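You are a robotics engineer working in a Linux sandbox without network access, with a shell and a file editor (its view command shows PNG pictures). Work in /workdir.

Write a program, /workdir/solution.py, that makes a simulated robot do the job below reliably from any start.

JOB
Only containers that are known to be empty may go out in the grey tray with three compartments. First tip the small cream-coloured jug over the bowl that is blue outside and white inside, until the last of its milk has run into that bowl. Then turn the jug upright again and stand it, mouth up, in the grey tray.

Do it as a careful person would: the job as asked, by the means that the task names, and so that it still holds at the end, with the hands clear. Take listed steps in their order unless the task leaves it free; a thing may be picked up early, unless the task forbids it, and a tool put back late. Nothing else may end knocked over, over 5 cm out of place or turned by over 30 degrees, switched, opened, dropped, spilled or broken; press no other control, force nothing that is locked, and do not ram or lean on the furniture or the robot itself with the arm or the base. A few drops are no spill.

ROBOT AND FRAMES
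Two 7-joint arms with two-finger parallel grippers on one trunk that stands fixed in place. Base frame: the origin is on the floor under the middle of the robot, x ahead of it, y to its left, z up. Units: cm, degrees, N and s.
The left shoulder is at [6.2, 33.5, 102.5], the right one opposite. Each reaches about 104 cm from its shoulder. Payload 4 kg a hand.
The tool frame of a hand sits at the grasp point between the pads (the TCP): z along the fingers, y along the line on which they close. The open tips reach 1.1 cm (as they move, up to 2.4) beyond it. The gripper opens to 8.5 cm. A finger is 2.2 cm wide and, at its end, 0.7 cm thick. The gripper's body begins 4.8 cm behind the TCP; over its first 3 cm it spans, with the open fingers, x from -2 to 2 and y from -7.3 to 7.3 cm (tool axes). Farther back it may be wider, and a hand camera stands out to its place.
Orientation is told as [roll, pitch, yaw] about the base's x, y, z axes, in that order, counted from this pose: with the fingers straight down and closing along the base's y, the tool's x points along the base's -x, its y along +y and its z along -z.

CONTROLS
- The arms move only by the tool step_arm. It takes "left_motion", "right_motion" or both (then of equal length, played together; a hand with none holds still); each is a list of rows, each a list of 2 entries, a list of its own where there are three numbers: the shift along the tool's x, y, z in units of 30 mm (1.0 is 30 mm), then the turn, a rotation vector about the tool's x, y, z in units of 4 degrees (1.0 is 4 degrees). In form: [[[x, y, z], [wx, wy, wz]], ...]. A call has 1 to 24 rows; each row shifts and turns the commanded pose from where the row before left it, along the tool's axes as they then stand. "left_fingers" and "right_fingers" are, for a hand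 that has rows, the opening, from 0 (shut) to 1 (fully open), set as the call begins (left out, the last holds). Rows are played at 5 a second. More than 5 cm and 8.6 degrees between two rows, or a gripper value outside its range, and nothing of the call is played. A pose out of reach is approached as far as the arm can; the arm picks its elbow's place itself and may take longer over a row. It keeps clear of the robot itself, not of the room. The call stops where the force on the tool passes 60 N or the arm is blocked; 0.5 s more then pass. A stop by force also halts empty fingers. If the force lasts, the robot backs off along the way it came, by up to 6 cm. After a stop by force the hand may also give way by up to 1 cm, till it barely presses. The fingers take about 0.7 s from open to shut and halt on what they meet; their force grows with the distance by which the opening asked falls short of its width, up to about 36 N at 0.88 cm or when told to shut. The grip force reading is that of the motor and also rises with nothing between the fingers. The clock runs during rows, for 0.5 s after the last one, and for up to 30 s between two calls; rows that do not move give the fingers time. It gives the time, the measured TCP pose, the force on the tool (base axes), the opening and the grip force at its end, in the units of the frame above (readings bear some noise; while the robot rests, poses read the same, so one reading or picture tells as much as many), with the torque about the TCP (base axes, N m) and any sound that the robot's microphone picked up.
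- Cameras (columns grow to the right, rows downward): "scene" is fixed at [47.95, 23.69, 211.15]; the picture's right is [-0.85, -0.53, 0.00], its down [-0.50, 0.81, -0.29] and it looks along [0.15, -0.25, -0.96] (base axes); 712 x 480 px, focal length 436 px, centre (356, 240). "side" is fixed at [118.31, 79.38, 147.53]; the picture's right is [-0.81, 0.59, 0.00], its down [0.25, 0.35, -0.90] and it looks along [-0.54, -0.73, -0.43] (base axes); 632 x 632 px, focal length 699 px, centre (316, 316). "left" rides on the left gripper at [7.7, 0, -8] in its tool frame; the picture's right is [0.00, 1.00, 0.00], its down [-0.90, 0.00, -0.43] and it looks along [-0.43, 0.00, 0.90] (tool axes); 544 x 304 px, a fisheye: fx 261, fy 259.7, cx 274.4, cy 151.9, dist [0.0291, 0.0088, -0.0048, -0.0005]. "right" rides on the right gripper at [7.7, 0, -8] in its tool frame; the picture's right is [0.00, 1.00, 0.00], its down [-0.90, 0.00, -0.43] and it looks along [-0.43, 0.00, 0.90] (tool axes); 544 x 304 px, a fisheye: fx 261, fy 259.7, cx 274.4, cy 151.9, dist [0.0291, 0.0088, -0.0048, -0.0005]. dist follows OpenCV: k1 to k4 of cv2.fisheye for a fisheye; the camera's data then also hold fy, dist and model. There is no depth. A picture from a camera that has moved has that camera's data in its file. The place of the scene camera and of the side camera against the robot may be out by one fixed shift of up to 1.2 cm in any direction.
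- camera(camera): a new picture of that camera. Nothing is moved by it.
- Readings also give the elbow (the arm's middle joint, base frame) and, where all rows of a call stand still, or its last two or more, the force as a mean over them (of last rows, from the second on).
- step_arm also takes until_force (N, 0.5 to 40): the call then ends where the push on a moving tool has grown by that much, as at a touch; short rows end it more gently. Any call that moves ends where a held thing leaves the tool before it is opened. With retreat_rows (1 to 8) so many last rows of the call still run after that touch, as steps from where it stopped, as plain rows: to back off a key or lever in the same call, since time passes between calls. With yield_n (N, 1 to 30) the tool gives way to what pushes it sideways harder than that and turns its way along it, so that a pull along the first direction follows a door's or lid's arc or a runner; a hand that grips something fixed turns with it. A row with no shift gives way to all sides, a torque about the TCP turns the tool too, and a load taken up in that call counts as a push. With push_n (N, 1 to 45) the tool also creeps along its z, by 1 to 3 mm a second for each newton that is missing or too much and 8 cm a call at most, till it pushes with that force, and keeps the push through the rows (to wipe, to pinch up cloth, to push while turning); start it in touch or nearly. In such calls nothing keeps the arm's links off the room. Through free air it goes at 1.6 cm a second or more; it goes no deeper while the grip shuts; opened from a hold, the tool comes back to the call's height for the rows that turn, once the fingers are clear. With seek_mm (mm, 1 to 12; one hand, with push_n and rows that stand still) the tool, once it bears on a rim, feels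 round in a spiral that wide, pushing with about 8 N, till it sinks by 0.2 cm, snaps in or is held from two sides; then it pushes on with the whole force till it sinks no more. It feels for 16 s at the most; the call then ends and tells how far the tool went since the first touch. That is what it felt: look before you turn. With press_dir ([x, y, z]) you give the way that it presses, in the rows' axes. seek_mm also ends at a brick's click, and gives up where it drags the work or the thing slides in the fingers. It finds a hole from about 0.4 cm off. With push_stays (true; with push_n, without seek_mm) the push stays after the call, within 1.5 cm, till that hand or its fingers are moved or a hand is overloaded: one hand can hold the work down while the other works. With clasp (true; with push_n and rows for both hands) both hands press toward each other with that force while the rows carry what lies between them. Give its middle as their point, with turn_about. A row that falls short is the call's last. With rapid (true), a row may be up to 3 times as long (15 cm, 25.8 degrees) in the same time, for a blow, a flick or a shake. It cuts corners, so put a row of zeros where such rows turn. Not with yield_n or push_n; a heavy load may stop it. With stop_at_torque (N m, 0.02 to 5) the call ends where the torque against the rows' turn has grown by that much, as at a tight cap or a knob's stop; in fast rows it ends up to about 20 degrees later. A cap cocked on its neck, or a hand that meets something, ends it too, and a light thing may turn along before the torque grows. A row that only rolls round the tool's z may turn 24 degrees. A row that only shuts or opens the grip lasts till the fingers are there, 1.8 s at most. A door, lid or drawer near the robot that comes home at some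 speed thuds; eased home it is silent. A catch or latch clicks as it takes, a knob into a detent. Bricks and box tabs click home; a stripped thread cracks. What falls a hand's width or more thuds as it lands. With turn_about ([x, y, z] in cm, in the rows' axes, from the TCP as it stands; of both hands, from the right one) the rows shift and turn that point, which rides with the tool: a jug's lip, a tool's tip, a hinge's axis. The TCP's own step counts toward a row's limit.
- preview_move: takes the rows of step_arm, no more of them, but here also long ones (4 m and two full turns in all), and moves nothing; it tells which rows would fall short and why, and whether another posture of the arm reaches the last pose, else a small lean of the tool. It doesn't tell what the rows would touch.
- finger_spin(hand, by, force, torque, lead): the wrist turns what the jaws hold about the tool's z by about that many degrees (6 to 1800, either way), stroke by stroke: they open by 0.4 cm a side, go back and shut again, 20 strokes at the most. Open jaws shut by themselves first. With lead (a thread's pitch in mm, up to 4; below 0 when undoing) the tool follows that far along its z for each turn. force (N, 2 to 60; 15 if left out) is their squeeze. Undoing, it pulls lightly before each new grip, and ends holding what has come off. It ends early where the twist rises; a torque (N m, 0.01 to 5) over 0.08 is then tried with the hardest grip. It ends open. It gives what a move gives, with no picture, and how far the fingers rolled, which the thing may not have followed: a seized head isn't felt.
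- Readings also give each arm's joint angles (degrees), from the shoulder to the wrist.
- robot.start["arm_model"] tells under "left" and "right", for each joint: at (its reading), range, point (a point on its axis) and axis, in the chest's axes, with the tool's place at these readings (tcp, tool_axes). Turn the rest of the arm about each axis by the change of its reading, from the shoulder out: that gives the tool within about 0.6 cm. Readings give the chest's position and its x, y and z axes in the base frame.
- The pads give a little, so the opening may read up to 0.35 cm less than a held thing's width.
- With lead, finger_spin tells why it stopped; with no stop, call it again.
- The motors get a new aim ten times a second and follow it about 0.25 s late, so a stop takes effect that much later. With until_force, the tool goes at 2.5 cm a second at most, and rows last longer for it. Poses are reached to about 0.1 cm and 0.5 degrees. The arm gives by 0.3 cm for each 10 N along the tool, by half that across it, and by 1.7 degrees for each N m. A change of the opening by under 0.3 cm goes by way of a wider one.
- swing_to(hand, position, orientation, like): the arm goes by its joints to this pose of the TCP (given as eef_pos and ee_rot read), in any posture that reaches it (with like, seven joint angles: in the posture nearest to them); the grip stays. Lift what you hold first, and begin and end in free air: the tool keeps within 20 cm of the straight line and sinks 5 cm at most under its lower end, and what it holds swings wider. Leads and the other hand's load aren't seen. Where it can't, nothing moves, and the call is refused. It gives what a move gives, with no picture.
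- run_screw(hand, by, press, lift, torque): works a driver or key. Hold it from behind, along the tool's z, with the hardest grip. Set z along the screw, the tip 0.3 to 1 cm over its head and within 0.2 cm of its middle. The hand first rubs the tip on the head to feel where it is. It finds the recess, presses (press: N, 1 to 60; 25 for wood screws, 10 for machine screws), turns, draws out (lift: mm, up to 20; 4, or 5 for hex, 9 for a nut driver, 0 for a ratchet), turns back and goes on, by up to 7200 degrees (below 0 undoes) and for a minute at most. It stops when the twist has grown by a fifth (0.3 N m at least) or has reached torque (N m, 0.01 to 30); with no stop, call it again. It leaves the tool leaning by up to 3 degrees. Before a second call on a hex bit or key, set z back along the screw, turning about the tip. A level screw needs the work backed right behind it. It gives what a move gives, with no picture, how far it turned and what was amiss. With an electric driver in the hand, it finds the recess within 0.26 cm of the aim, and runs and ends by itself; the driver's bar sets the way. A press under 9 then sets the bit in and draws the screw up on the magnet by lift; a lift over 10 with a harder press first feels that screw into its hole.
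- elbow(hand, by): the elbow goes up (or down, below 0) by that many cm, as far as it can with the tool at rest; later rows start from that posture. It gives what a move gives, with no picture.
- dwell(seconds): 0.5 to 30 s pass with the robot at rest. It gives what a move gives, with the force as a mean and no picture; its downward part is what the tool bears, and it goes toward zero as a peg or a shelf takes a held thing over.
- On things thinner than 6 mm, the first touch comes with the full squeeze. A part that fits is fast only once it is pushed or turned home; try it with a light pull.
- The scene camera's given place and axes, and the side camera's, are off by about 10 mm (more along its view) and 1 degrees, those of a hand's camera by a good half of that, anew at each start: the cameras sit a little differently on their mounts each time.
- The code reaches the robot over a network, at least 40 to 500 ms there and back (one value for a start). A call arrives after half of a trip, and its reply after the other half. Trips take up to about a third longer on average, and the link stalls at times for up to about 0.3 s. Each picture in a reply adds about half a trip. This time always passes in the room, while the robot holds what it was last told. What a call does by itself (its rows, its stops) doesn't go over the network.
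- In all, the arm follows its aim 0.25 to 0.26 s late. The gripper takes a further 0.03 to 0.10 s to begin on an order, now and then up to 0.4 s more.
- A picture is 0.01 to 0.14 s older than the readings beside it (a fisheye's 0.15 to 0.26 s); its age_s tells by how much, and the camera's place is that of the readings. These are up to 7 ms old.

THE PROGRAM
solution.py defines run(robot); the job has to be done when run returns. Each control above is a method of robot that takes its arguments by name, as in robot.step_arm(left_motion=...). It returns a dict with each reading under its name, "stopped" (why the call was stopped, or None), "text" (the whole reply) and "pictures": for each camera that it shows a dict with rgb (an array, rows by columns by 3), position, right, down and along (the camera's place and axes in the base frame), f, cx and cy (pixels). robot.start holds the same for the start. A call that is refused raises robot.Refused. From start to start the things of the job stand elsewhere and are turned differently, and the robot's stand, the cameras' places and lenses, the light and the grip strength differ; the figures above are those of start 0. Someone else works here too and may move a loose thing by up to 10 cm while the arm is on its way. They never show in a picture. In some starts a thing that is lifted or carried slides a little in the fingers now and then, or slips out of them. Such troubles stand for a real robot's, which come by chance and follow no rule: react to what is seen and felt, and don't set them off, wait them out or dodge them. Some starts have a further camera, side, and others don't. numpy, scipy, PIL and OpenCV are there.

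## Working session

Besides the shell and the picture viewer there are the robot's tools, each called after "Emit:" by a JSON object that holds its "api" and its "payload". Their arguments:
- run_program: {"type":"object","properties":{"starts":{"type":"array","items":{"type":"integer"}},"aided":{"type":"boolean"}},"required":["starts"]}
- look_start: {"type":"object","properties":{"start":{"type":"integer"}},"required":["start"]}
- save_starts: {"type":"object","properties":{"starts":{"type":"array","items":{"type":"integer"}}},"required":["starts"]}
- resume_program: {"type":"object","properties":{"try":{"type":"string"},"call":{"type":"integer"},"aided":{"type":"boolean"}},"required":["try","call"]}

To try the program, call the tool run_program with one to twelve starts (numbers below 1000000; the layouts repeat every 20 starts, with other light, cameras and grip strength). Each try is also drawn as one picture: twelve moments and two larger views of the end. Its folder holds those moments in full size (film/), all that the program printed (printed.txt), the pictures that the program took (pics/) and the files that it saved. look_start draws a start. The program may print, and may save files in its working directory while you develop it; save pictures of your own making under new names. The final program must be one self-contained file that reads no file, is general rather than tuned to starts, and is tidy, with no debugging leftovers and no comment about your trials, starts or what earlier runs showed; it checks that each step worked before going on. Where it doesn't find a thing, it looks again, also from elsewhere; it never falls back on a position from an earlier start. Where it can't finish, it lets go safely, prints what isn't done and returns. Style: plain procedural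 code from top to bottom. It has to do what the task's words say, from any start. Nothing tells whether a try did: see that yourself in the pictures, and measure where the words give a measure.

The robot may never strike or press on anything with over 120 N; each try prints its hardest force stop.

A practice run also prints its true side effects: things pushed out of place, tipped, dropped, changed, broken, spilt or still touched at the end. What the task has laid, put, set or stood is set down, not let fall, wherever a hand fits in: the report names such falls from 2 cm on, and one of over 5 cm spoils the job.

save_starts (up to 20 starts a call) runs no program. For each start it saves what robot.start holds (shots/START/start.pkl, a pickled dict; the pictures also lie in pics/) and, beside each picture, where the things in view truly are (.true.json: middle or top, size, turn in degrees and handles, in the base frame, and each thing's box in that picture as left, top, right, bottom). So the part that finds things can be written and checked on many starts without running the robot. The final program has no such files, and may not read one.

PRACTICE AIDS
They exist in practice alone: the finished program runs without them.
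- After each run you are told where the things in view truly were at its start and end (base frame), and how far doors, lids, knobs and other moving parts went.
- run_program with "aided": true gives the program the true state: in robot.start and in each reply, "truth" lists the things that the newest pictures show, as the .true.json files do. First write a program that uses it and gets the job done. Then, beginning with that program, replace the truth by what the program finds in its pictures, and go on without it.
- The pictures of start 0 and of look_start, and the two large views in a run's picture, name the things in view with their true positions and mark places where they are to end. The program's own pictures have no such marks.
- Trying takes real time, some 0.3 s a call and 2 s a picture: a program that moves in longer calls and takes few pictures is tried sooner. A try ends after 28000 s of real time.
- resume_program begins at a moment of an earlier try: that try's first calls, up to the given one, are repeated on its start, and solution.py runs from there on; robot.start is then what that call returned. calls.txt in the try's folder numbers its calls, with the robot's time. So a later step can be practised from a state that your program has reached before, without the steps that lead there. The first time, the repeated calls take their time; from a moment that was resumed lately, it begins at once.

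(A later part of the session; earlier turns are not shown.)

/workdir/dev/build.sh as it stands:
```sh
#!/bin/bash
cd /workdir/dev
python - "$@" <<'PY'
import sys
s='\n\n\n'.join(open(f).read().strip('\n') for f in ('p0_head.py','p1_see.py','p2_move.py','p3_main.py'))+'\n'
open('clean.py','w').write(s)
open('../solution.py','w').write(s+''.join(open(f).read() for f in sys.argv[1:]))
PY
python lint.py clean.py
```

```bash
cd /workdir/dev; cat p2_move.py p3_main.py
```

```text
# ---------------------------------------------------------------- moving

def tool_pose(reading, hand="right"):
    axes = Rotation.from_euler("xyz", reading[hand + "_ee_rot"], degrees=True).as_matrix() @ FINGERS_DOWN
    return np.array(reading[hand + "_eef_pos"], float), axes


def rows_along(poses, pace, swivel):
    """Rows that pass through the poses at an even speed: at most pace cm and swivel degrees a row."""
    positions = np.array([pose[0] for pose in poses])
    axes = Rotation.from_matrix([pose[1] for pose in poses])
    spans = np.maximum(np.linalg.norm(np.diff(positions, axis=0), axis=1) / pace,
                       np.degrees((axes[:-1].inv() * axes[1:]).magnitude()) / swivel)
    times = np.concatenate([[0.0], np.cumsum(spans + 1e-6)])
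    ticks = np.linspace(0.0, times[-1], int(np.ceil(times[-1])) + 1)
    positions = np.stack([np.interp(ticks, times, column) for column in positions.T], axis=1)
    axes = Slerp(times, axes)(ticks)
    shifts = axes[:-1].inv().apply(np.diff(positions, axis=0)) / 3.0
    turns = (axes[:-1].inv() * axes[1:]).as_rotvec(degrees=True) / 4.0
    return np.stack([shifts, turns], axis=1).tolist()


def follow(robot, job, poses, pace=3.0, swivel=6.0, **options):
    """Move the right hand through the poses. Tells whether it came to the last one."""
    rows = rows_along([job["aim"]] + list(poses), pace, swivel)
    for first in range(0, len(rows), 24):
        job["reading"] = robot.step_arm(right_motion=rows[first:first + 24], **options)
        if job["reading"]["stopped"]:
            break
    pose = tool_pose(job["reading"])
    arrived = (not job["reading"]["stopped"] and np.linalg.norm(pose[0] - poses[-1][0]) < 0.8
               and twist_between(pose, poses[-1]) < 3.0)
    job["aim"] = poses[-1] if arrived else pose
    return arrived


def set_fingers(robot, job, opening):
    job["reading"] = robot.step_arm(right_motion=[STILL] * 3, right_fingers=opening)
    return job["reading"]["right_gripper_width"]


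def swing(robot, job, pose):
    """Go through free air to the pose, with the elbow up and the wrist midway between its stops."""
    wrist = pose[0] - HAND_LENGTH * pose[1][:, 2] - job["shoulder"]
    bend = np.degrees(2.0 * np.arccos(min(np.linalg.norm(wrist) / 73.5, 1.0)))
    lean = angle_between(wrist, UP) - 0.43 * bend
    like = [azimuth_of(wrist), lean, 0.0, bend, 0.0, angle_between(pose[1][:, 2], UP) - lean - bend, 0.0]
    orientation = Rotation.from_matrix(pose[1] @ FINGERS_DOWN).as_euler("xyz", degrees=True)
    try:
        job["reading"] = robot.swing_to(hand="right", position=pose[0].tolist(), orientation=orientation.tolist(),
                                        like=[float(angle) for angle in like])
    except robot.Refused:
        return follow(robot, job, [pose])
    job["aim"] = tool_pose(job["reading"])
    return np.linalg.norm(job["aim"][0] - pose[0]) < 2.0


def keep_elbow_up(robot, job):
    """A roll of the hand draws the elbow down; bring it back over the line from shoulder to wrist."""
    wrist = job["aim"][0] - HAND_LENGTH * job["aim"][1][:, 2] - job["shoulder"]
    elbow = np.array(job["reading"]["right_elbow"]) - job["shoulder"]
    along = wrist / np.linalg.norm(wrist)
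    outward = elbow - (elbow @ along) * along
    rise = np.linalg.norm(outward) * np.hypot(along[0], along[1]) - outward[2]
    if rise > 6.0:
        job["reading"] = robot.elbow(hand="right", by=float(rise - 1.0))


def park_left_hand(robot, job):
    """Take the left hand out of the way, with its camera turned to the counter."""
    axes = turn(UP, -35.0) @ turn(heading(-90.0), 35.0) @ FINGERS_DOWN
    rows = rows_along([tool_pose(job["reading"], "left"), (np.array([42.0, 42.0, 131.0]), axes)], 3.5, 6.0)
    job["reading"] = robot.step_arm(left_motion=rows[:24])


# ---------------------------------------------------------------- planning

def straight_azimuth(job, position):
    """The azimuth in which the right arm points at this place."""
    return azimuth_of(position - job["shoulder"])


def askew(job, pose):
    """By how much the hand points aside from the arm's own line."""
    return wrap(azimuth_of(pose[1][:, 2]) - straight_azimuth(job, pose[0]))


def in_reach(job, pose):
    wrist = pose[0] - HAND_LENGTH * pose[1][:, 2] - job["shoulder"]
    return (WRIST_SPAN[0] < np.linalg.norm(wrist) < WRIST_SPAN[1]
            and angle_between(wrist * [1, 1, 0], pose[1][:, 2] * [1, 1, 0]) < 80.0)


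def on_map(grid, points):
    rows = np.clip(np.rint((points[..., 0] - MAP_X[0, 0]) / CELL).astype(int), 0, grid.shape[0] - 1)
    columns = np.clip(np.rint((points[..., 1] - MAP_Y[0, 0]) / CELL).astype(int), 0, grid.shape[1] - 1)
    return grid[rows, columns]


def height_map(job, margin):
    """How high the counter, the bowl and the tray's walls stand, each widened by the margin."""
    heights = np.full(MAP_X.shape, COUNTER)
    along, across = np.abs((MAP_XY - job["tray"][0][:2]) @ job["tray"][1][:2, :2]).transpose(2, 0, 1)
    outside = np.maximum(along - TRAY_LENGTH / 2, across - TRAY_WIDTH / 2)
    heights[outside < 0] += TRAY_FLOOR
    walls = (np.abs(outside) < margin) | ((outside < 0) & (np.abs(along - DIVIDERS[1]) < margin))
    heights[walls] = COUNTER + TRAY_HEIGHT
    heights[np.linalg.norm(MAP_XY - job["bowl"][0][:2], axis=-1) < BOWL_RADIUS + margin] = COUNTER + BOWL_HEIGHT
    return heights


def height_maps(job):
    return [height_map(job, margin) for margin in (0.7, 1.3, 1.9, 2.5)]


def clearance(heights, points):
    """By how much the lowest of the points clears what lies under it."""
    return (points[..., 2] - on_map(heights, points)).min(axis=-1)


def grip_cost(job, maps, pose):
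    """How awkward it is to bring the open hand to the pose along its fingers; infinite where it can't be done."""
    way_in = [backed_off(pose, back) for back in np.linspace(0.0, STAND_OFF, 5)]
    if abs(askew(job, pose)) > 55.0 or not (in_reach(job, way_in[0]) and in_reach(job, way_in[-1])):
        return np.inf
    swept = np.vstack([placed(step, OPEN_HAND) for step in way_in])
    room = sum(clearance(heights, swept) > 0.6 for heights in maps)
    return 0.4 * abs(askew(job, pose)) + 6.0 * (len(maps) - room) if room > 0 else np.inf


def through_handle(jug, azimuth, dip):
    """The tool pose that has one finger in the middle of the handle's loop and the other under the spout."""
    axes = hand_axes(azimuth, dip)
    ahead = LOOP_RADIUS / np.tan(np.radians(abs(wrap(azimuth - yaw_of(jug)))))
    return jug[0] + LOOP_HEIGHT * UP + ahead * heading(azimuth) + 0.7 * axes[:, 2], axes


def plan_grip(job, maps, jug):
    """The cost and the tool pose of the best grip through the handle."""
    options = []
    for off_handle in np.outer([1, -1], np.arange(80.0, 101.0, 4.0)).ravel():
        for dip, rise, penalty in ((20.0, 0.0, 0.0), (25.0, 0.0, 7.0), (30.0, 0.0, 15.0), (20.0, 0.45, 15.0)):
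            pose = shifted(through_handle(jug, yaw_of(jug) + off_handle, dip), rise * UP)
            options.append((grip_cost(job, maps, pose) + abs(abs(off_handle) - 92.0) + penalty, pose))
    return min(options, key=lambda option: option[0])


def neck_holds(job, maps, jug):
    """The tool poses in which the fingers can close on the jug's neck, from the spout's side or over the handle."""
    ways = [(off_handle, dip) for off_handle in np.arange(-45.0, 46.0, 15.0) for dip in (35.0, 25.0, 45.0)]
    ways += [(off_handle, dip) for off_handle in np.arange(150.0, 211.0, 15.0) for dip in (45.0, 52.0, 40.0)]
    holds = [(jug[0] + JUG_NECK * UP, hand_axes(yaw_of(jug) + off_handle, dip)) for off_handle, dip in ways]
    return [pose for pose in holds if grip_cost(job, maps, pose) < np.inf]


def plan_shuffle(job, maps, jug):
    """How to turn the jug by its neck, and if need be slide it, so that it can then be gripped through its handle.

    Gives the cost, the tool pose for the neck, the shift and the angle.
    """
    holds, options = neck_holds(job, maps, jug), [(np.inf, None, None, None)]
    for shift in [np.zeros(3), *(7.0 * heading(np.array([180.0, -135.0, 135.0, -90.0, 90.0, 0.0])))]:
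        if min(option[0] for option in options) < 1.5 * AWKWARD:
            break
        if shift.any() and not FREE_X[0] <= (jug[0] + shift)[0] <= FREE_X[1]:
            continue
        for angle in (0.0, *np.outer([1, -1], np.arange(20.0, 81.0, 15.0)).ravel()):
            steps = [(share * shift, share * angle) for share in np.linspace(0.2, 1.0, 5)]
            jugs = [turned(shifted(jug, step), part) for step, part in steps]
            if min(clearance(maps[0], placed(pose, JUG_POINTS)) for pose in jugs) < -0.1:
                continue
            afterwards = min(plan_grip(job, maps, jugs[-1])[0], 200.0 - abs(angle))
            for hold in holds:
                during = max(grip_cost(job, maps, turned(shifted(hold, step), part)) for step, part in steps[::2])
                options.append((afterwards + 0.7 * during, hold, shift, angle))
    return min(options, key=lambda option: option[0])


def upright_axes(job, azimuth):
    """Tool axes, pointing along this azimuth, with which the held jug is upright."""
    axes = job["held"][1].T
    return turn(UP, azimuth - azimuth_of(axes[:, 2])) @ axes


def holding(job, point_of_jug, position, axes):
    """The tool pose with these axes that brings a point of the held jug to the position."""
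    return position - axes @ placed(job["held"], point_of_jug), axes


def load_points(job):
    """The hand and the jug in it, in the tool frame."""
    return np.vstack([SHUT_HAND, placed(job["held"], JUG_POINTS)])


def aloft(job, pose):
    """The pose, raised if need be so that hand and jug pass over the things on the counter."""
    return shifted(pose, max(CARRY_LEVEL - placed(pose, load_points(job))[:, 2].min(), 0.0) * UP)


def plan_pour(job, azimuth, first, last):
    """Tool poses that tilt the jug toward its spout, with the lip low over the middle of the bowl."""
    heights, upright, poses = height_map(job, 3.0), upright_axes(job, azimuth), []
    toward = -(upright @ job["held"][1])[:, 0]
    for tilt in np.linspace(first, last, 12):
        pose = holding(job, SPOUT_TIP, job["bowl"][0] - toward, turn(np.cross(UP, toward), tilt) @ upright)
        poses.append(shifted(pose, (1.5 - clearance(heights, placed(pose, load_points(job)))) * UP))
    return poses


def choose_pour(job):
    """The hand's azimuth for pouring, or None."""
    straight = straight_azimuth(job, job["bowl"][0])
    for off in (0.0, 12.0, -12.0, 24.0, -24.0):
        azimuth = straight + off + 8.0 * np.sign(job["held"][1][1, 0])
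        if all(in_reach(job, pose) for pose in plan_pour(job, azimuth, 0.0, POUR_TILT)):
            return azimuth
    return None


def standing_pose(job, spot, azimuth, lean):
    """The tool pose in which the held jug touches down at the spot, leaning away from the hand by this angle."""
    axes = turn(heading(azimuth + 90.0), lean) @ upright_axes(job, azimuth)
    pose = holding(job, np.zeros(3), spot, axes)
    return shifted(pose, (spot[2] - placed(compose(pose, job["held"]), JUG_POINTS)[:, 2].min()) * UP)


def choose_stand(job, spots):
    """Of the (cost, spot) given, the (spot, azimuth, lean) that leaves hand and jug the most room, or None."""
    maps = height_maps(job)
    dip = tilt_of((None, upright_axes(job, 0.0))) - 90.0
    options = []
    for lean in np.unique(np.clip(20.0 - dip, 0.0, [0.0, 5.0, 10.0, 15.0])):
        for cost, spot in spots:
            for off in np.arange(-30.0, 31.0, 10.0):
                azimuth = straight_azimuth(job, spot) + off
                pose = standing_pose(job, spot, azimuth, lean)
                if not (in_reach(job, pose) and in_reach(job, shifted(pose, 10.0 * UP))):
                    continue
                jug = compose(pose, job["held"])
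                hands = [pose, through_handle((spot, jug[1]), azimuth, max(dip, 22.0))]
                hands, jug = np.vstack([placed(hand, OPEN_HAND) for hand in hands]), placed(jug, JUG_POINTS)
                room = sum(clearance(heights, hands) > 0.5 and clearance(heights, jug) > -0.1 for heights in maps)
                if room > 0:
                    options.append((cost + 0.03 * abs(off) + 0.2 * lean - 2.0 * room, (spot, azimuth, lean)))
    return min(options, key=lambda option: option[0], default=(None, None))[1]


def spots_in_tray(job):
    """Places on the floor of the three compartments, each with a cost: the middle of the tray is the cheapest."""
    spots = []
    for middle in COMPARTMENTS:
        for along in (-2.0, -1.0, 0.0, 1.0, 2.0):
            for across in (-4.0, -2.0, 0.0, 2.0, 4.0):
                spot = placed(job["tray"], np.array([middle + along, across, TRAY_FLOOR]))
                spots.append((0.1 * np.linalg.norm(spot - job["shoulder"]) + 0.15 * np.hypot(middle + along, across),
                              spot))
    return spots


def spots_on_counter(job):
    """Places on the counter round the one where the jug was taken from, each with a cost."""
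    spots = [np.array([x, y, COUNTER]) for x in np.arange(*FREE_X, 3.0) for y in np.arange(-45.0, 6.0, 3.0)]
    spots = [spot for spot in spots + [job["jug"][0]] if on_map(height_map(job, 3.0), spot) == COUNTER]
    return [(np.linalg.norm(spot - job["jug"][0]), spot) for spot in spots]


# ---------------------------------------------------------------- looking

def look(robot, job, hand="right"):
    """A view from that hand's camera, taken at rest."""
    job["reading"] = robot.dwell(seconds=0.5)
    picture = robot.camera(camera=hand)["pictures"][hand]
    return make_view(picture, tool_pose(job["reading"], hand), job["camera_shift"] if hand == "right" else np.zeros(3))


def past_hand(job, view):
    """The right camera's view without the fingers and the jug between them."""
    jug = [] if job["held"] is None else [placed(job["held"], grid[..., :3].reshape(-1, 3)) for grid in JUG["skins"]]
    return blanked(view, finger_boxes(job["reading"]["right_gripper_width"]) + jug)


def calibrate_camera(robot, job):
    """Learn where the right camera truly sits, from two looks at the fingertips over the counter that agree."""
    shifts = []
    for y in (-24.0, -14.0, -4.0, -34.0):
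        swing(robot, job, (np.array([66.0, y, 122.0]), hand_axes(0.0, 30.0)))
        shift = find_camera_shift(look(robot, job))
        if shift is not None:
            alike = [earlier for earlier in shifts if np.linalg.norm(shift - earlier) < 0.3]
            if alike:
                job["camera_shift"] = (shift + alike[0]) / 2.0
                return
            shifts.append(shift)


def survey(robot, job):
    """Find jug, bowl and tray anew, from one vantage after another. Tells whether all were found."""
    missing = list(FINDERS)
    for position, azimuth in VANTAGES:
        swing(robot, job, (np.array(position), hand_axes(azimuth, 30.0)))
        view = past_hand(job, look(robot, job))
        found = {name: FINDERS[name](view) for name in missing}
        job.update({name: pose for name, pose in found.items() if pose is not None})
        missing = [name for name in missing if found[name] is None]
        if not missing:
            return True
    print("Cannot find the " + " or the ".join(missing) + ".")
    return False


def seek_bowl(robot, job, azimuth):
    """With the jug in the hand, look for the bowl from beside its last place. Tells whether it was found."""
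    for back, aside in ((18.0, 30.0), (18.0, 40.0), (26.0, 30.0)):
        position = job["bowl"][0] - back * heading(azimuth) + aside * heading(azimuth + 90.0) + 17.0 * UP
        follow(robot, job, [aloft(job, (position, upright_axes(job, azimuth)))], pace=2.5)
        seen = find_bowl(past_hand(job, look(robot, job)))
        if seen is not None:
            job["bowl"] = seen
            return True
    return False


def align_left_camera(robot, job):
    """Note by how much the left camera misplaces the tray that the right one has just found."""
    seen = find_tray(look(robot, job, "left"), job["tray"])
    if seen is not None and gap(seen, job["tray"]) < 3.0:
        job["left_error"] = seen[0] - job["tray"][0]


def tray_stays(robot, job, in_full_view):
    """Tell whether the left camera shows the tray in its last place. Only a full view can give it a new one."""
    seen = find_tray(look(robot, job, "left"), job["tray"])
    if seen is None:
        return False
    seen = shifted(seen, -job["left_error"])
    stays = gap(seen, job["tray"]) < 1.5 and abs(wrap(2.0 * (yaw_of(seen) - yaw_of(job["tray"])))) < 6.0
    if stays or in_full_view:
        job["tray"] = seen
    return stays


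def jug_stays(job, view, leeway):
    """Bring the standing jug's pose up to date. Tells whether it was seen, with no part shifted by leeway cm."""
    before, seen = job["jug"], find_jug(past_hand(job, view), job["jug"])
    if seen is None:
        return False
    job["jug"] = seen
    return np.linalg.norm(placed(seen, JUG_POINTS) - placed(before, JUG_POINTS), axis=1).max() < leeway


def still_held(robot, job, view):
    """Bring the jug's pose in the hand up to date. If the jug is gone, open and raise the hand, and tell so."""
    if job["reading"]["right_gripper_width"] > 2.0:
        job["held"] = find_held_jug(view, job["held"]) or job["held"]
        return True
    print("The jug has slipped out of the hand.")
    job["held"] = None
    follow(robot, job, [shifted(job["aim"], 8.0 * UP)])
    set_fingers(robot, job, 1.0)
    return False


def stands_in_tray(job):
    return on_map(height_map(job, 1.0), job["jug"][0]) == COUNTER + TRAY_FLOOR


# ---------------------------------------------------------------- the steps

def overlooking(job):
    """A tool pose behind and above the jug, which shows its handle from the side as far as the arm allows."""
    straight = straight_azimuth(job, job["jug"][0])
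    azimuth = straight + np.clip((yaw_of(job["jug"]) - straight) % 180.0 - 90.0, -30.0, 30.0)
    return job["jug"][0] - 13.0 * heading(azimuth) + 21.0 * UP, hand_axes(azimuth, 32.0)


def withdraw(robot, job, distance):
    """Draw the open hand back along its fingers, then up."""
    pose = backed_off(job["aim"], distance)
    follow(robot, job, [pose], pace=0.8)
    follow(robot, job, [shifted(backed_off(pose, 3.0), 10.0 * UP)])


def close_in(robot, job, grip):
    """Bring the open fingers round the jug to the grip pose, and shut them. If that fails, the hand ends clear."""
    grip_of_jug = compose(inverse(job["jug"]), grip)
    if not (follow(robot, job, [backed_off(grip, STAND_OFF)]) and jug_stays(job, look(robot, job), 1.5)):
        withdraw(robot, job, 1.0)
        return False
    grip = compose(job["jug"], grip_of_jug)
    if follow(robot, job, [backed_off(grip, STAND_OFF), grip], pace=1.0, until_force=8.0):
        score, seen = fit(look(robot, job), JUG_TOP, job["jug"], [1, 1, 0, 0, 0, 10], 0.8)
        if score > 13.0 and gap(seen, job["jug"]) < 1.0:
            if 5.5 < set_fingers(robot, job, 0.0) < 7.8:
                return True
            set_fingers(robot, job, 1.0)
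    withdraw(robot, job, STAND_OFF)
    return False


def shuffle_jug(robot, job, hold, shift, angle):
    """Take the jug by its neck and move it on the counter, so that a finger can reach through its handle."""
    if close_in(robot, job, hold):
        follow(robot, job, [turned(shifted(job["aim"], shift), angle)], pace=0.6, swivel=5.0)
        set_fingers(robot, job, 1.0)
        withdraw(robot, job, STAND_OFF)


def take_jug(robot, job):
    """Grip the jug through its handle and lift it, or else turn it for the next attempt. Tells whether it is held."""
    swing(robot, job, overlooking(job))
    tray_stays(robot, job, in_full_view=True)
    view = look(robot, job)
    job["bowl"] = find_bowl(past_hand(job, view), job["bowl"]) or job["bowl"]
    if not jug_stays(job, view, 4.0):
        return False
    maps = height_maps(job)
    cost, grip = plan_grip(job, maps, job["jug"])
    if cost > AWKWARD:
        other_cost, *shuffle = plan_shuffle(job, maps, job["jug"])
        if other_cost < cost:
            shuffle_jug(robot, job, *shuffle)
            return False
    if cost == np.inf or not close_in(robot, job, grip):
        return False
    job["held"] = compose(inverse(job["aim"]), job["jug"])
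    follow(robot, job, [aloft(job, job["aim"])], pace=1.5)
    return still_held(robot, job, look(robot, job))


def tip_back(robot, job, azimuth, tilt):
    """From this tilt, turn the jug upright over the bowl and raise it for carrying."""
    poses = plan_pour(job, azimuth, tilt, 0.0)
    follow(robot, job, poses[:-1] + [aloft(job, poses[-1])], pace=2.0, swivel=7.0)
    keep_elbow_up(robot, job)


def aim_at_bowl(robot, job):
    """Bring the lip over the bowl, tilted so far that the bowl shows but no milk runs. Gives the azimuth, or None."""
    seen_twice = False
    for _ in range(4):
        azimuth = choose_pour(job)
        if azimuth is None:
            return None
        poses = plan_pour(job, azimuth, 0.0, DRY_TILT)
        follow(robot, job, [aloft(job, poses[0])], pace=2.5)
        arrived = follow(robot, job, poses[2:], pace=2.0, swivel=7.0)
        view = look(robot, job)
        if not still_held(robot, job, view):
            return None
        before, seen = job["bowl"], find_bowl(past_hand(job, view), job["bowl"])
        if arrived and (seen_twice if seen is None else gap(seen, before) < 2.0):
            job["bowl"] = seen or before
            return azimuth
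        tip_back(robot, job, azimuth, DRY_TILT)
        if not seek_bowl(robot, job, azimuth):
            return None
        seen_twice = gap(job["bowl"], before) < 2.0
    return None


def pour(robot, job):
    """Tip the jug over the bowl till it is empty, and turn it upright again. Tells whether it was emptied."""
    azimuth = aim_at_bowl(robot, job)
    if azimuth is None:
        return False
    tilt, emptied = DRY_TILT, False
    for _ in range(3):
        keep_elbow_up(robot, job)
        follow(robot, job, plan_pour(job, azimuth, tilt, POUR_TILT), pace=1.0, swivel=3.0)
        robot.dwell(seconds=3.0)
        view = look(robot, job)
        if not still_held(robot, job, view):
            return False
        tilt = tilt_of(compose(view["tool"], job["held"]))
        emptied = tilt >= EMPTY_TILT
        if emptied:
            break
    tip_back(robot, job, azimuth, tilt)
    return emptied


def let_go(robot, job, azimuth):
    """Open the fingers, centre the one in the handle's loop and draw it out."""
    set_fingers(robot, job, 1.0)
    view = look(robot, job)
    jug = compose(view["tool"], find_held_jug(view, job["held"]) or job["held"])
    jug = placed(jug, LOOP_HEIGHT * UP) - LOOP_HEIGHT * UP, turn(UP, yaw_of(jug))
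    job["held"] = None
    follow(robot, job, [through_handle(jug, azimuth, max(tilt_of(job["aim"]) - 90.0, 22.0))], pace=0.8)
    withdraw(robot, job, STAND_OFF)


def set_down(robot, job, spots_for):
    """Hover over one of the spots till a fresh look confirms it, lower the jug till it touches, and let go."""
    aside, looks_left = aloft(job, job["aim"]), 2
    for _ in range(8):
        stand = choose_stand(job, spots_for(job))
        if stand is None:
            return
        goal = standing_pose(job, *stand)
        hover = shifted(goal, 5.5 * UP)
        if np.linalg.norm(job["aim"][0] - hover[0]) < 4.0:
            follow(robot, job, [hover], pace=1.0)
            follow(robot, job, [shifted(goal, -UP)], pace=0.3, until_force=3.0)
            if job["aim"][0][2] < goal[0][2] + 1.0:
                let_go(robot, job, stand[1])
                return
        follow(robot, job, [aloft(job, job["aim"]), aloft(job, goal)], pace=2.5)
        keep_elbow_up(robot, job)
        follow(robot, job, [hover], pace=1.5)
        if not still_held(robot, job, look(robot, job)):
            return
        if looks_left and not tray_stays(robot, job, in_full_view=False):
            follow(robot, job, [aloft(job, job["aim"]), aside], pace=2.5)
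            looks_left = 0 if tray_stays(robot, job, in_full_view=True) else looks_left - 1


def run(robot):
    start = robot.start
    job = {"reading": start, "aim": tool_pose(start), "held": None, "camera_shift": np.zeros(3),
           "left_error": np.zeros(3),
           "shoulder": np.array(start["chest position"]) + start["arm_model"]["right"]["point"][1]}
    emptied = done = False
    try:
        park_left_hand(robot, job)
        calibrate_camera(robot, job)
        for _ in range(8):
            if not survey(robot, job):
                break
            done = emptied and stands_in_tray(job)
            if done:
                break
            align_left_camera(robot, job)
            if take_jug(robot, job):
                emptied = emptied or pour(robot, job)
            if emptied and job["held"] is not None:
                set_down(robot, job, spots_in_tray)
            if job["held"] is not None:
                set_down(robot, job, spots_on_counter)
            if job["held"] is not None:
                break
    except robot.Refused as refusal:
        print("A call was refused:", refusal)
    if done:
        print("Done: the milk is in the bowl and the jug stands in the tray.")
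    elif emptied:
        print("Not done: the jug is emptied, but it was not seen standing in the tray.")
    else:
        print("Not done: the jug is neither emptied into the bowl nor standing in the tray.")
```

```bash
cd /workdir/dev; cat scen1.py shadow.py; bash build.sh shadow.py scen1.py; cp clean.py clean_v16.py
```

```text
# scenario: forced slide by the neck; stale bowl and tray estimates
take0=take_jug; ST={'n':0}
def take_jug(robot,job):
    ST['n']+=1; rng=np.random.default_rng(int(job['jug'][0][0]*1000))
    if ST['n']==1:
        swing(robot,job,overlooking(job)); jug_stays(job,look(robot,job),2.5)
        maps=height_maps(job); jug=job['jug']; best=None
        for hold in neck_holds(job,maps,jug):
            for shift in 7*heading(np.array([180.,-90,90,0,135,-135])):
                for angle in (30.,-30.):
                    steps=[(s*shift,s*angle) for s in np.linspace(0.2,1,5)]
                    if not 73<(jug[0]+shift)[0]<89 or min(clearance(maps[1],placed(turned(shifted(jug,a),b),JUG_POINTS)) for a,b in steps)<-0.1: continue
                    if max(grip_cost(job,maps,turned(shifted(hold,a),b)) for a,b in steps)==np.inf: continue
                    off=abs(wrap(azimuth_of(hold[1][:,2])-yaw_of(jug))); c=abs(off-150)+tilt_of(hold)+rng.uniform(0,3)
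                    if best is None or c<best[0]: best=(c,hold,shift,angle,off)
        if best: print('FORCED',best[2:],tilt_of(best[1])-90); shuffle_jug(robot,job,*best[1:4]); return False
    ok=take0(robot,job)
    if ok:
        for k in('bowl','tray'):
            d=heading(rng.uniform(0,360))*rng.uniform(4,10); print('FAKE',k,np.round(d,1)); job[k]=shifted(job[k],d)
    return ok


# ---- dev harness
import pickle,io,contextlib,time
LOG=[];NOW={}
def truth(r): return {t['name']:t for t in r['truth']}
PRIOR=[np.eye(3)]
def true_jug(t):
    c=np.array(t['centre']); hd=np.array(t['handles'][0])-c
    if t['tilt']==0:
        R=turn(UP,t['yaw']); return c-R@[2,0,5],R
    from scipy.optimize import least_squares
    best=None
    for rv in list(Rotation.random(10,random_state=1).as_rotvec())+[Rotation.from_matrix(PRIOR[0]).as_rotvec()]:
        def f(v):
            R=Rotation.from_rotvec(v).as_matrix(); x=R[:,0]
            dy=(np.arctan2(x[1],x[0])-np.radians(t['yaw'])+np.pi)%(2*np.pi)-np.pi
            ext=np.abs(R[2])@np.array(t['size'])
            return np.r_[(R@[5.35,0,1.4]-hd)/0.07,(np.degrees(np.arccos(np.clip(R[2,2],-1,1)))-t['tilt'])/0.4,np.degrees(dy)*np.hypot(x[0],x[1])/0.4,(ext-(t['foot_top_z'][1]-t['foot_top_z'][0]))/0.1]
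        s=least_squares(f,rv)
        if best is None or s.cost<best.cost: best=s
    R=Rotation.from_rotvec(best.x).as_matrix(); return c-R@[2,0,5],R
def true_things(r):
    T=truth(r); out={}
    if 'milk jug' in T: out['jug']=true_jug(T['milk jug'])
    for k,n in (('bowl','clean cereal bowl'),('tray','cutlery tray')):
        if n in T: out[k]=(np.array(T[n]['centre'][:2]+[COUNTER]),turn(UP,T[n]['yaw']))
    return out
class Proxy:
    def __init__(s,r): s.r=r; s.start=r.start; s.Refused=r.Refused
    def __getattr__(s,n):
        def call(**k):
            try: out=getattr(s.r,n)(**k)
            except s.Refused as e: print('  REFUSED',n,str(e)[:150]); raise
            if n=='camera':
                j=NOW['job']; r=j['reading']; cam=k['camera']
                if j['held'] is not None: PRIOR[0]=j['aim'][1]@j['held'][1]
                NOW['T']=T=true_things(out) if 'truth' in out else {}
                p=dict(out['pictures'][cam]); p['rgb']=cv2.imencode('.png',np.ascontiguousarray(p['rgb']))[1]
                LOG.append(dict(tag=NOW['stack'][-1],cam=cam,pic=p,things=T,tool=tool_pose(r,cam),width=r['right_gripper_width'],t=r['time_s'],shift=j['camera_shift'],held=j['held'],job={k:j.get(k) for k in FINDERS},force=r['right_contact_force']))
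                print(' %d %s t=%.0f w=%.2f g=%.0f q=%s ez=%.0f fz=%.2f'%(len(LOG)-1,cam,r['time_s'],r['right_gripper_width'],r['right_grip_force'],np.round(r['right_joint angles']).astype(int),r['right_elbow'][2],r['right_contact_force'][2]))
                for k_ in T:
                    if k_ in NOW['last'] and (k_!='jug' or not NOW.get('touched')) and gap(T[k_],NOW['last'][k_])>1.0: print('MOVED',k_,np.round(T[k_][0]-NOW['last'][k_][0],1),round(wrap(yaw_of(T[k_])-yaw_of(NOW['last'][k_]))))
                NOW['last'].update(T); NOW['touched']=r['right_gripper_width']<8
            else:
                if out.get('stopped'): print('  STOP',n,out['stopped'][:100])
                if n=='dwell' and k['seconds']>1: print('  weight',out['right_contact_force'])
            return out
        return call
def traced(name):
    f=globals()[name]
    def g(*a,**k):
        for x in a:
            if isinstance(x,dict) and 'aim' in x: NOW['job']=x
        NOW['stack'].append(name); print('>'*(len(NOW['stack'])-1),name)
        r=f(*a,**k); NOW['stack'].pop(); print('<'*len(NOW['stack']),name,r); return r
    globals()[name]=g
for n_ in 'calibrate_camera survey seek_bowl close_in shuffle_jug take_jug aim_at_bowl pour let_go set_down'.split(): traced(n_)
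best_of0=best_of
def best_of(fits,least):
    o=sorted(fits,key=lambda f:-f[0]); NOW['sc']='none' if not o else '%.0f/%.0f/%.0f'%(o[0][0],max([f[0] for f in o if gap(f[1],o[0][1])>2]+[-99]),max([f[0] for f in o if gap(f[1],o[0][1])<2 and twist_between(f[1],o[0][1])>8]+[-99]))
    return best_of0(fits,least)
def shadowed(name,key):
    f=globals()[name]
    def g(view,*a):
        p=f(view,*a); t=NOW['T'].get(key); e=''
        if name=='find_camera_shift': e=None if p is None else np.round(p,2)
        elif p is None: e='NONE'
        elif t is None: e='at %s yaw %.0f'%(np.round(p[0],1),yaw_of(p))
        elif name=='find_held_jug':
            w=compose(view['tool'],p); e='err %s %s  tilt %.0f tcp %s'%(np.round(view['tool'][1].T@(placed(w,6.2*UP)-placed(t,6.2*UP)),2),np.round(Rotation.from_matrix(t[1].T@w[1]).as_rotvec(degrees=True)).astype(int),tilt_of(t),np.round(compose(inverse(t),view['tool'])[0],1))
        else: e='err %s %.0f'%(np.round((p[0]-t[0])[:2],2),{'jug':wrap(yaw_of(p)-yaw_of(t)),'bowl':0,'tray':wrap(2*(yaw_of(p)-yaw_of(t)))/2}[key])
        print('   ',name,NOW['sc'],e); return p
    globals()[name]=g
    if key in FINDERS and name!='find_held_jug': FINDERS[key]=g
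for a_ in (('find_jug','jug'),('find_bowl','bowl'),('find_tray','tray'),('find_held_jug','jug'),('find_camera_shift','')): shadowed(*a_)
follow0=follow
def follow(robot,job,poses,**k):
    ok=follow0(robot,job,poses,**k)
    if not ok: print('  SHORT',np.round(job['aim'][0]-poses[-1][0],1),round(twist_between(job['aim'],poses[-1])),np.round(job['reading']['right_joint angles']).astype(int))
    return ok
run0=run
def run(robot):
    buf=io.StringIO(); NOW.update(stack=['run'],last={},T={})
    try:
        with contextlib.redirect_stdout(buf): run0(Proxy(robot))
    finally:
        open('notes.txt','w').write(buf.getvalue()); pickle.dump(LOG,open('log.pkl','wb')); print(buf.getvalue().splitlines()[-1])
undefined: [] unused: []
long lines: [] lines 997
```

Emit:
{"api": "run_program", "payload": {"starts": [122,124,127,131,132,138], "aided": true}}

```text
start 122: the program ran to its end; ended at 202 s after 74 calls; force stops 0; side effects: none; picture: runs/016_start122/film.png
truly, at the start (base frame, cm): milk jug middle [93.4, -9.6, 96.0], turned -87.0 degrees; clean cereal bowl middle [91.7, -27.9, 94.4], turned -92.0 degrees; cutlery tray middle [73.4, 7.6, 93.0], turned 91.0 degrees
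truly, at the end (base frame, cm): milk jug middle [77.4, 6.4, 96.3], turned -69.0 degrees; clean cereal bowl middle [91.7, -27.9, 94.4], turned -92.0 degrees; cutlery tray middle [73.4, 7.6, 93.0], turned 91.0 degrees
truly, parts that move: cutlery drawer slides from 0 (shut) to 420 (open) mm: 0 at the start, 0 to 0 on the way, 0 at the end; bowl drawer slides from 0 (shut) to 420 (open) mm: 0 at the start, 0 to 0 on the way, 0 at the end; left rack release button slides from 0 (shut) to 3 (open) mm: -0 at the start, -0 to -0 on the way, -0 at the end
Done: the milk is in the bowl and the jug stands in the tray.

start 124: the program ran to its end; ended at 214 s after 93 calls; force stops 0; side effects: none; picture: runs/016_start124/film.png
truly, at the start (base frame, cm): milk jug middle [89.0, -4.1, 96.0], turned -38.0 degrees; clean cereal bowl middle [72.4, -31.6, 94.4], turned -138.0 degrees; cutlery tray middle [80.0, 30.0, 93.2], turned -90.0 degrees
truly, at the end (base frame, cm): milk jug middle [79.8, 27.5, 96.5], turned -43.0 degrees; clean cereal bowl middle [72.4, -31.6, 94.4], turned -138.0 degrees; cutlery tray middle [80.0, 30.0, 93.2], turned -90.0 degrees
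truly, parts that move: cutlery drawer slides from 0 (shut) to 420 (open) mm: 0 at the start, 0 to 0 on the way, 0 at the end; left rack release button slides from 0 (shut) to 3 (open) mm: -0 at the start, -0 to -0 on the way, -0 at the end; left folding tine row turns from 0 (shut) to 68 (open) degrees: 0 at the start, 0 to 0 on the way, 0 at the end
Done: the milk is in the bowl and the jug stands in the tray.

start 127: the program ran to its end; ended at 205 s after 78 calls; force stops 0; side effects: none; picture: runs/016_start127/film.png
truly, at the start (base frame, cm): milk jug middle [93.4, -14.3, 96.0], turned -87.0 degrees; clean cereal bowl middle [86.5, -43.9, 94.4], turned -49.0 degrees; cutlery tray middle [80.0, 20.0, 93.2], turned -90.0 degrees
truly, at the end (base frame, cm): milk jug middle [84.2, 17.9, 96.4], turned -80.0 degrees; clean cereal bowl middle [86.5, -43.9, 94.4], turned -49.0 degrees; cutlery tray middle [80.0, 20.0, 93.2], turned -90.0 degrees
truly, parts that move: cutlery drawer slides from 0 (shut) to 420 (open) mm: 0 at the start, 0 to 0 on the way, 0 at the end; bowl drawer slides from 0 (shut) to 420 (open) mm: 0 at the start, 0 to 0 on the way, 0 at the end; left rack release button slides from 0 (shut) to 3 (open) mm: -0 at the start, -0 to -0 on the way, -0 at the end; top kitchen unit drawer slides from 0 (shut) to 573 (open) mm: 0 at the start, 0 to 0 on the way, 0 at the end
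Done: the milk is in the bowl and the jug stands in the tray.

start 131: the program ran to its end; ended at 287 s after 114 calls; force stops 0; side effects: none; picture: runs/016_start131/film.png
truly, at the start (base frame, cm): milk jug middle [72.6, -11.0, 96.0], turned -155.0 degrees; clean cereal bowl middle [68.8, -40.0, 94.4], turned -89.0 degrees; cutlery tray middle [80.0, 25.0, 93.2], turned -90.0 degrees
truly, at the end (base frame, cm): milk jug middle [83.9, 26.6, 96.5], turned 106.0 degrees; clean cereal bowl middle [68.8, -40.0, 94.4], turned -89.0 degrees; cutlery tray middle [80.0, 25.0, 93.2], turned -90.0 degrees
truly, parts that move: cutlery drawer slides from 0 (shut) to 420 (open) mm: 0 at the start, 0 to 0 on the way, 0 at the end; left rack release button slides from 0 (shut) to 3 (open) mm: -0 at the start, -0 to -0 on the way, -0 at the end; left folding tine row turns from 0 (shut) to 68 (open) degrees: 0 at the start, 0 to 0 on the way, 0 at the end; top kitchen unit drawer slides from 0 (shut) to 573 (open) mm: 0 at the start, 0 to 0 on the way, 0 at the end
Done: the milk is in the bowl and the jug stands in the tray.

start 132: the program ran to its end; ended at 210 s after 78 calls; force stops 0; side effects: none; picture: runs/016_start132/film.png
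truly, at the start (base frame, cm): milk jug middle [91.4, -11.4, 96.0], turned -79.0 degrees; clean cereal bowl middle [80.1, -46.7, 94.4], turned 19.0 degrees; cutlery tray middle [80.0, 20.0, 93.2], turned -90.0 degrees
truly, at the end (base frame, cm): milk jug middle [84.6, 19.0, 96.5], turned -62.0 degrees; clean cereal bowl middle [80.1, -46.7, 94.4], turned 20.0 degrees; cutlery tray middle [80.0, 20.0, 93.2], turned -90.0 degrees
truly, parts that move: cutlery drawer slides from 0 (shut) to 420 (open) mm: 0 at the start, 0 to 0 on the way, 0 at the end; bowl drawer slides from 0 (shut) to 420 (open) mm: 0 at the start, 0 to 0 on the way, 0 at the end; left rack release button slides from 0 (shut) to 3 (open) mm: -0 at the start, -0 to -0 on the way, -0 at the end; left folding tine row turns from 0 (shut) to 68 (open) degrees: 0 at the start, 0 to 0 on the way, 0 at the end; top kitchen unit drawer slides from 0 (shut) to 573 (open) mm: 0 at the start, 0 to 0 on the way, 0 at the end
Done: the milk is in the bowl and the jug stands in the tray.

start 138: the program ran to its end; ended at 248 s after 94 calls; force stops 0; side effects: none; picture: runs/016_start138/film.png
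truly, at the start (base frame, cm): milk jug middle [78.0, -20.3, 96.0], turned -11.0 degrees; clean cereal bowl middle [70.8, -39.4, 94.4], turned 106.0 degrees; cutlery tray middle [80.0, 30.0, 93.2], turned -90.0 degrees
truly, at the end (base frame, cm): milk jug middle [83.7, 13.1, 96.3], turned -75.0 degrees; clean cereal bowl middle [70.8, -39.4, 94.4], turned 106.0 degrees; cutlery tray middle [80.0, 30.0, 93.2], turned -90.0 degrees
truly, parts that move: left rack release button slides from 0 (shut) to 3 (open) mm: -0 at the start, -0 to -0 on the way, -0 at the end; left folding tine row turns from 0 (shut) to 68 (open) degrees: 0 at the start, 0 to 0 on the way, 0 at the end; cutlery drawer slides from 0 (shut) to 420 (open) mm: 0 at the start, 0 to 0 on the way, 0 at the end; upper rack slides from 0 (shut) to 55 (open) mm: 0.4 at the start, 0.4 to 0.4 on the way, 0.4 at the end; bowl drawer slides from 0 (shut) to 420 (open) mm: 0 at the start, 0 to 0 on the way, 0 at the end
Done: the milk is in the bowl and the jug stands in the tray.
```

```bash
cd /workdir/runs; for d in 016_*; do echo == $d; grep -E "NONE|False|SHORT|STOP|MOVED|FAKE|FORCED|REFUSED|slipped" $d/notes.txt | cut -c1-150; done; sed -n '/set_down/,$p' 016_start124/notes.txt | cut -c1-170
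```

```text
== 016_start122
FAKE bowl [-4.1 -4.3  0. ]
FAKE tray [-2.7  3.2  0. ]
  STOP step_arm stopped in row 22 (right hand): the force on the tool changed by as much as was asked; the commanded
  SHORT [ 0.  -0.   0.9] 1 [ 37  54   2  90 -19 -51   6]
== 016_start124
FORCED (array([-4.94974747, -4.94974747,  0.        ]), 30.0, np.float64(45.0)) 25.00000000000003
MOVED jug [-5. -5.  0.] 30
    find_bowl none NONE
FAKE bowl [6.6 3.5 0. ]
FAKE tray [-3.3 -5.9  0. ]
    find_bowl 0/-0/-99 NONE
  STOP step_arm stopped in row 20 (right hand): the force on the tool changed by as much as was asked; the commanded
  SHORT [-0.1  0.1  1.1] 0 [ 43  64   9  45 -44   7  37]
== 016_start127
FAKE bowl [-3.  -4.4  0. ]
FAKE tray [-6.6 -6.9  0. ]
  STOP step_arm stopped in row 21 (right hand): the force on the tool changed by as much as was asked; the commanded
  SHORT [-0.1 -0.   1. ] 0 [  63   80   69   51   43    1 -115]
== 016_start131
FORCED (array([ 4.2862638e-16, -7.0000000e+00,  0.0000000e+00]), -30.0, np.float64(150.0)) 40.0
MOVED jug [ 0.1 -7.1  0. ] -31
< take_jug False
FAKE bowl [8.7 1.3 0. ]
FAKE tray [6.8 6.7 0. ]
    find_bowl 5/-0/-99 NONE
  STOP step_arm stopped in row 21 (right hand): the force on the tool changed by as much as was asked; the commanded
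  SHORT [ 0.3 -0.2  1. ] 1 [ 43  77  -7  34 -60 -33  63]
== 016_start132
FAKE bowl [2.1 4.9 0. ]
FAKE tray [-3.8  6.8  0. ]
  STOP step_arm stopped in row 21 (right hand): the force on the tool changed by as much as was asked; the commanded
  SHORT [-0.1 -0.1  1.1] 1 [ 63  85  80  56  16 -18 -97]
== 016_start138
FORCED (array([4.2862638e-16, 7.0000000e+00, 0.0000000e+00]), -30.0, np.float64(45.0)) 25.00000000000003
MOVED jug [-0.   7.2  0. ] -30
    find_bowl none NONE
FAKE bowl [-5.  -0.7  0. ]
FAKE tray [-5.8 -2.5  0. ]
  STOP step_arm stopped in row 22 (right hand): the force on the tool changed by as much as was asked; the commanded
  SHORT [-0.2  0.1  0.9] 0 [ 26  65 -24  65 -26 -39  38]
    find_held_jug 17/6/12 NONE
> set_down
 18 right t=165 w=6.96 g=44 q=[ 42  54   8  56 -43   6  38] ez=127 fz=-3.20
    find_held_jug 47/19/20 err [0.07 0.11 0.04] [-1  0 -1]  tilt 0 tcp [0.3 0.8 6. ]
 19 left t=167 w=6.96 g=43 q=[ 42  54   8  56 -43   6  38] ez=127 fz=-2.60
    find_tray 65/33/-99 err [0.08 0.26] -0
 20 left t=176 w=6.96 g=44 q=[-43  33 -48 103 -10 -10  36] ez=138 fz=-1.70
    find_tray 86/39/-99 err [0.07 0.29] 0
 21 right t=190 w=6.96 g=43 q=[ 46  62  19  41 -44  15  30] ez=122 fz=-1.60
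    find_held_jug 46/18/12 err [0.08 0.01 0.01] [0 0 0]  tilt 0 tcp [0.2 0.8 6. ]
 22 left t=191 w=6.96 g=43 q=[ 46  62  19  41 -44  15  30] ez=122 fz=-2.10
    find_tray 64/35/-99 err [0.1  0.27] -0
  STOP step_arm stopped in row 20 (right hand): the force on the tool changed by as much as was asked; the commanded
  SHORT [-0.1  0.1  1.1] 0 [ 43  64   9  45 -44   7  37]
>> let_go
 23 right t=202 w=8.51 g=0 q=[ 43  64  10  45 -44   7  37] ez=120 fz=1.00
    find_held_jug 45/3/21 err [0.   0.06 0.03] [ 2 -1  0]  tilt 1 tcp [0.3 0.8 6. ]
<< let_go None
< set_down None
> survey
 24 right t=214 w=8.51 g=0 q=[-21 -18 -52 112  34  32 -59] ez=142 fz=0.50
    find_jug 125/32/96 err [ 0.49 -0.66] -3
    find_bowl 66/13/-99 err [-0.22 -0.41] 0
    find_tray 80/62/-99 err [ 0.03 -0.7 ] 0
< survey True
Done: the milk is in the bowl and the jug stands in the tray.
```

View /workdir/runs/016_start131/film.png

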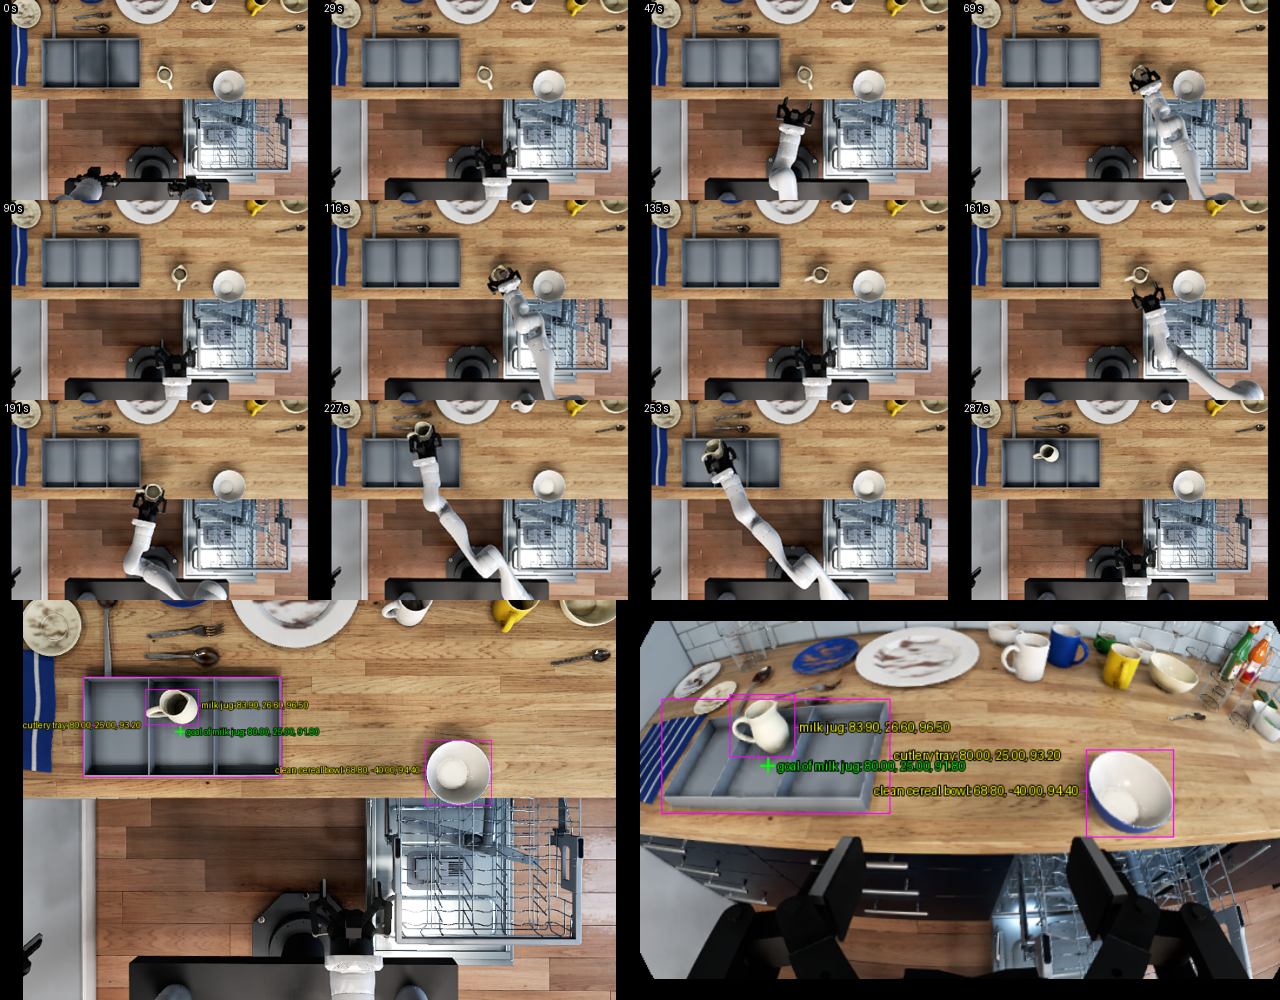

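```bash
cd /workdir/dev; cat t_end.py; python t_end.py 016; ls /workdir/runs/016_start131 /workdir/runs/016_start131/film
```

```text
import sys
from logs import *
ims=[];names=[]
for l in entries(sys.argv[1],tags='pour'):
    ims.append(l['pic']['rgb']); names.append(l['name'])
sheet(ims,3,names=names,scale=0.9,out='/tmp/b.png')
/workdir/runs/016_start131:
calls.txt
film
film.png
log.pkl
notes.txt
pics
printed.txt
solution.py

/workdir/runs/016_start131/film:
00_0s.png
01_29s.png
02_47s.png
03_69s.png
04_90s.png
05_116s.png
06_135s.png
07_161s.png
08_191s.png
09_227s.png
10_253s.png
11_287s.png
```

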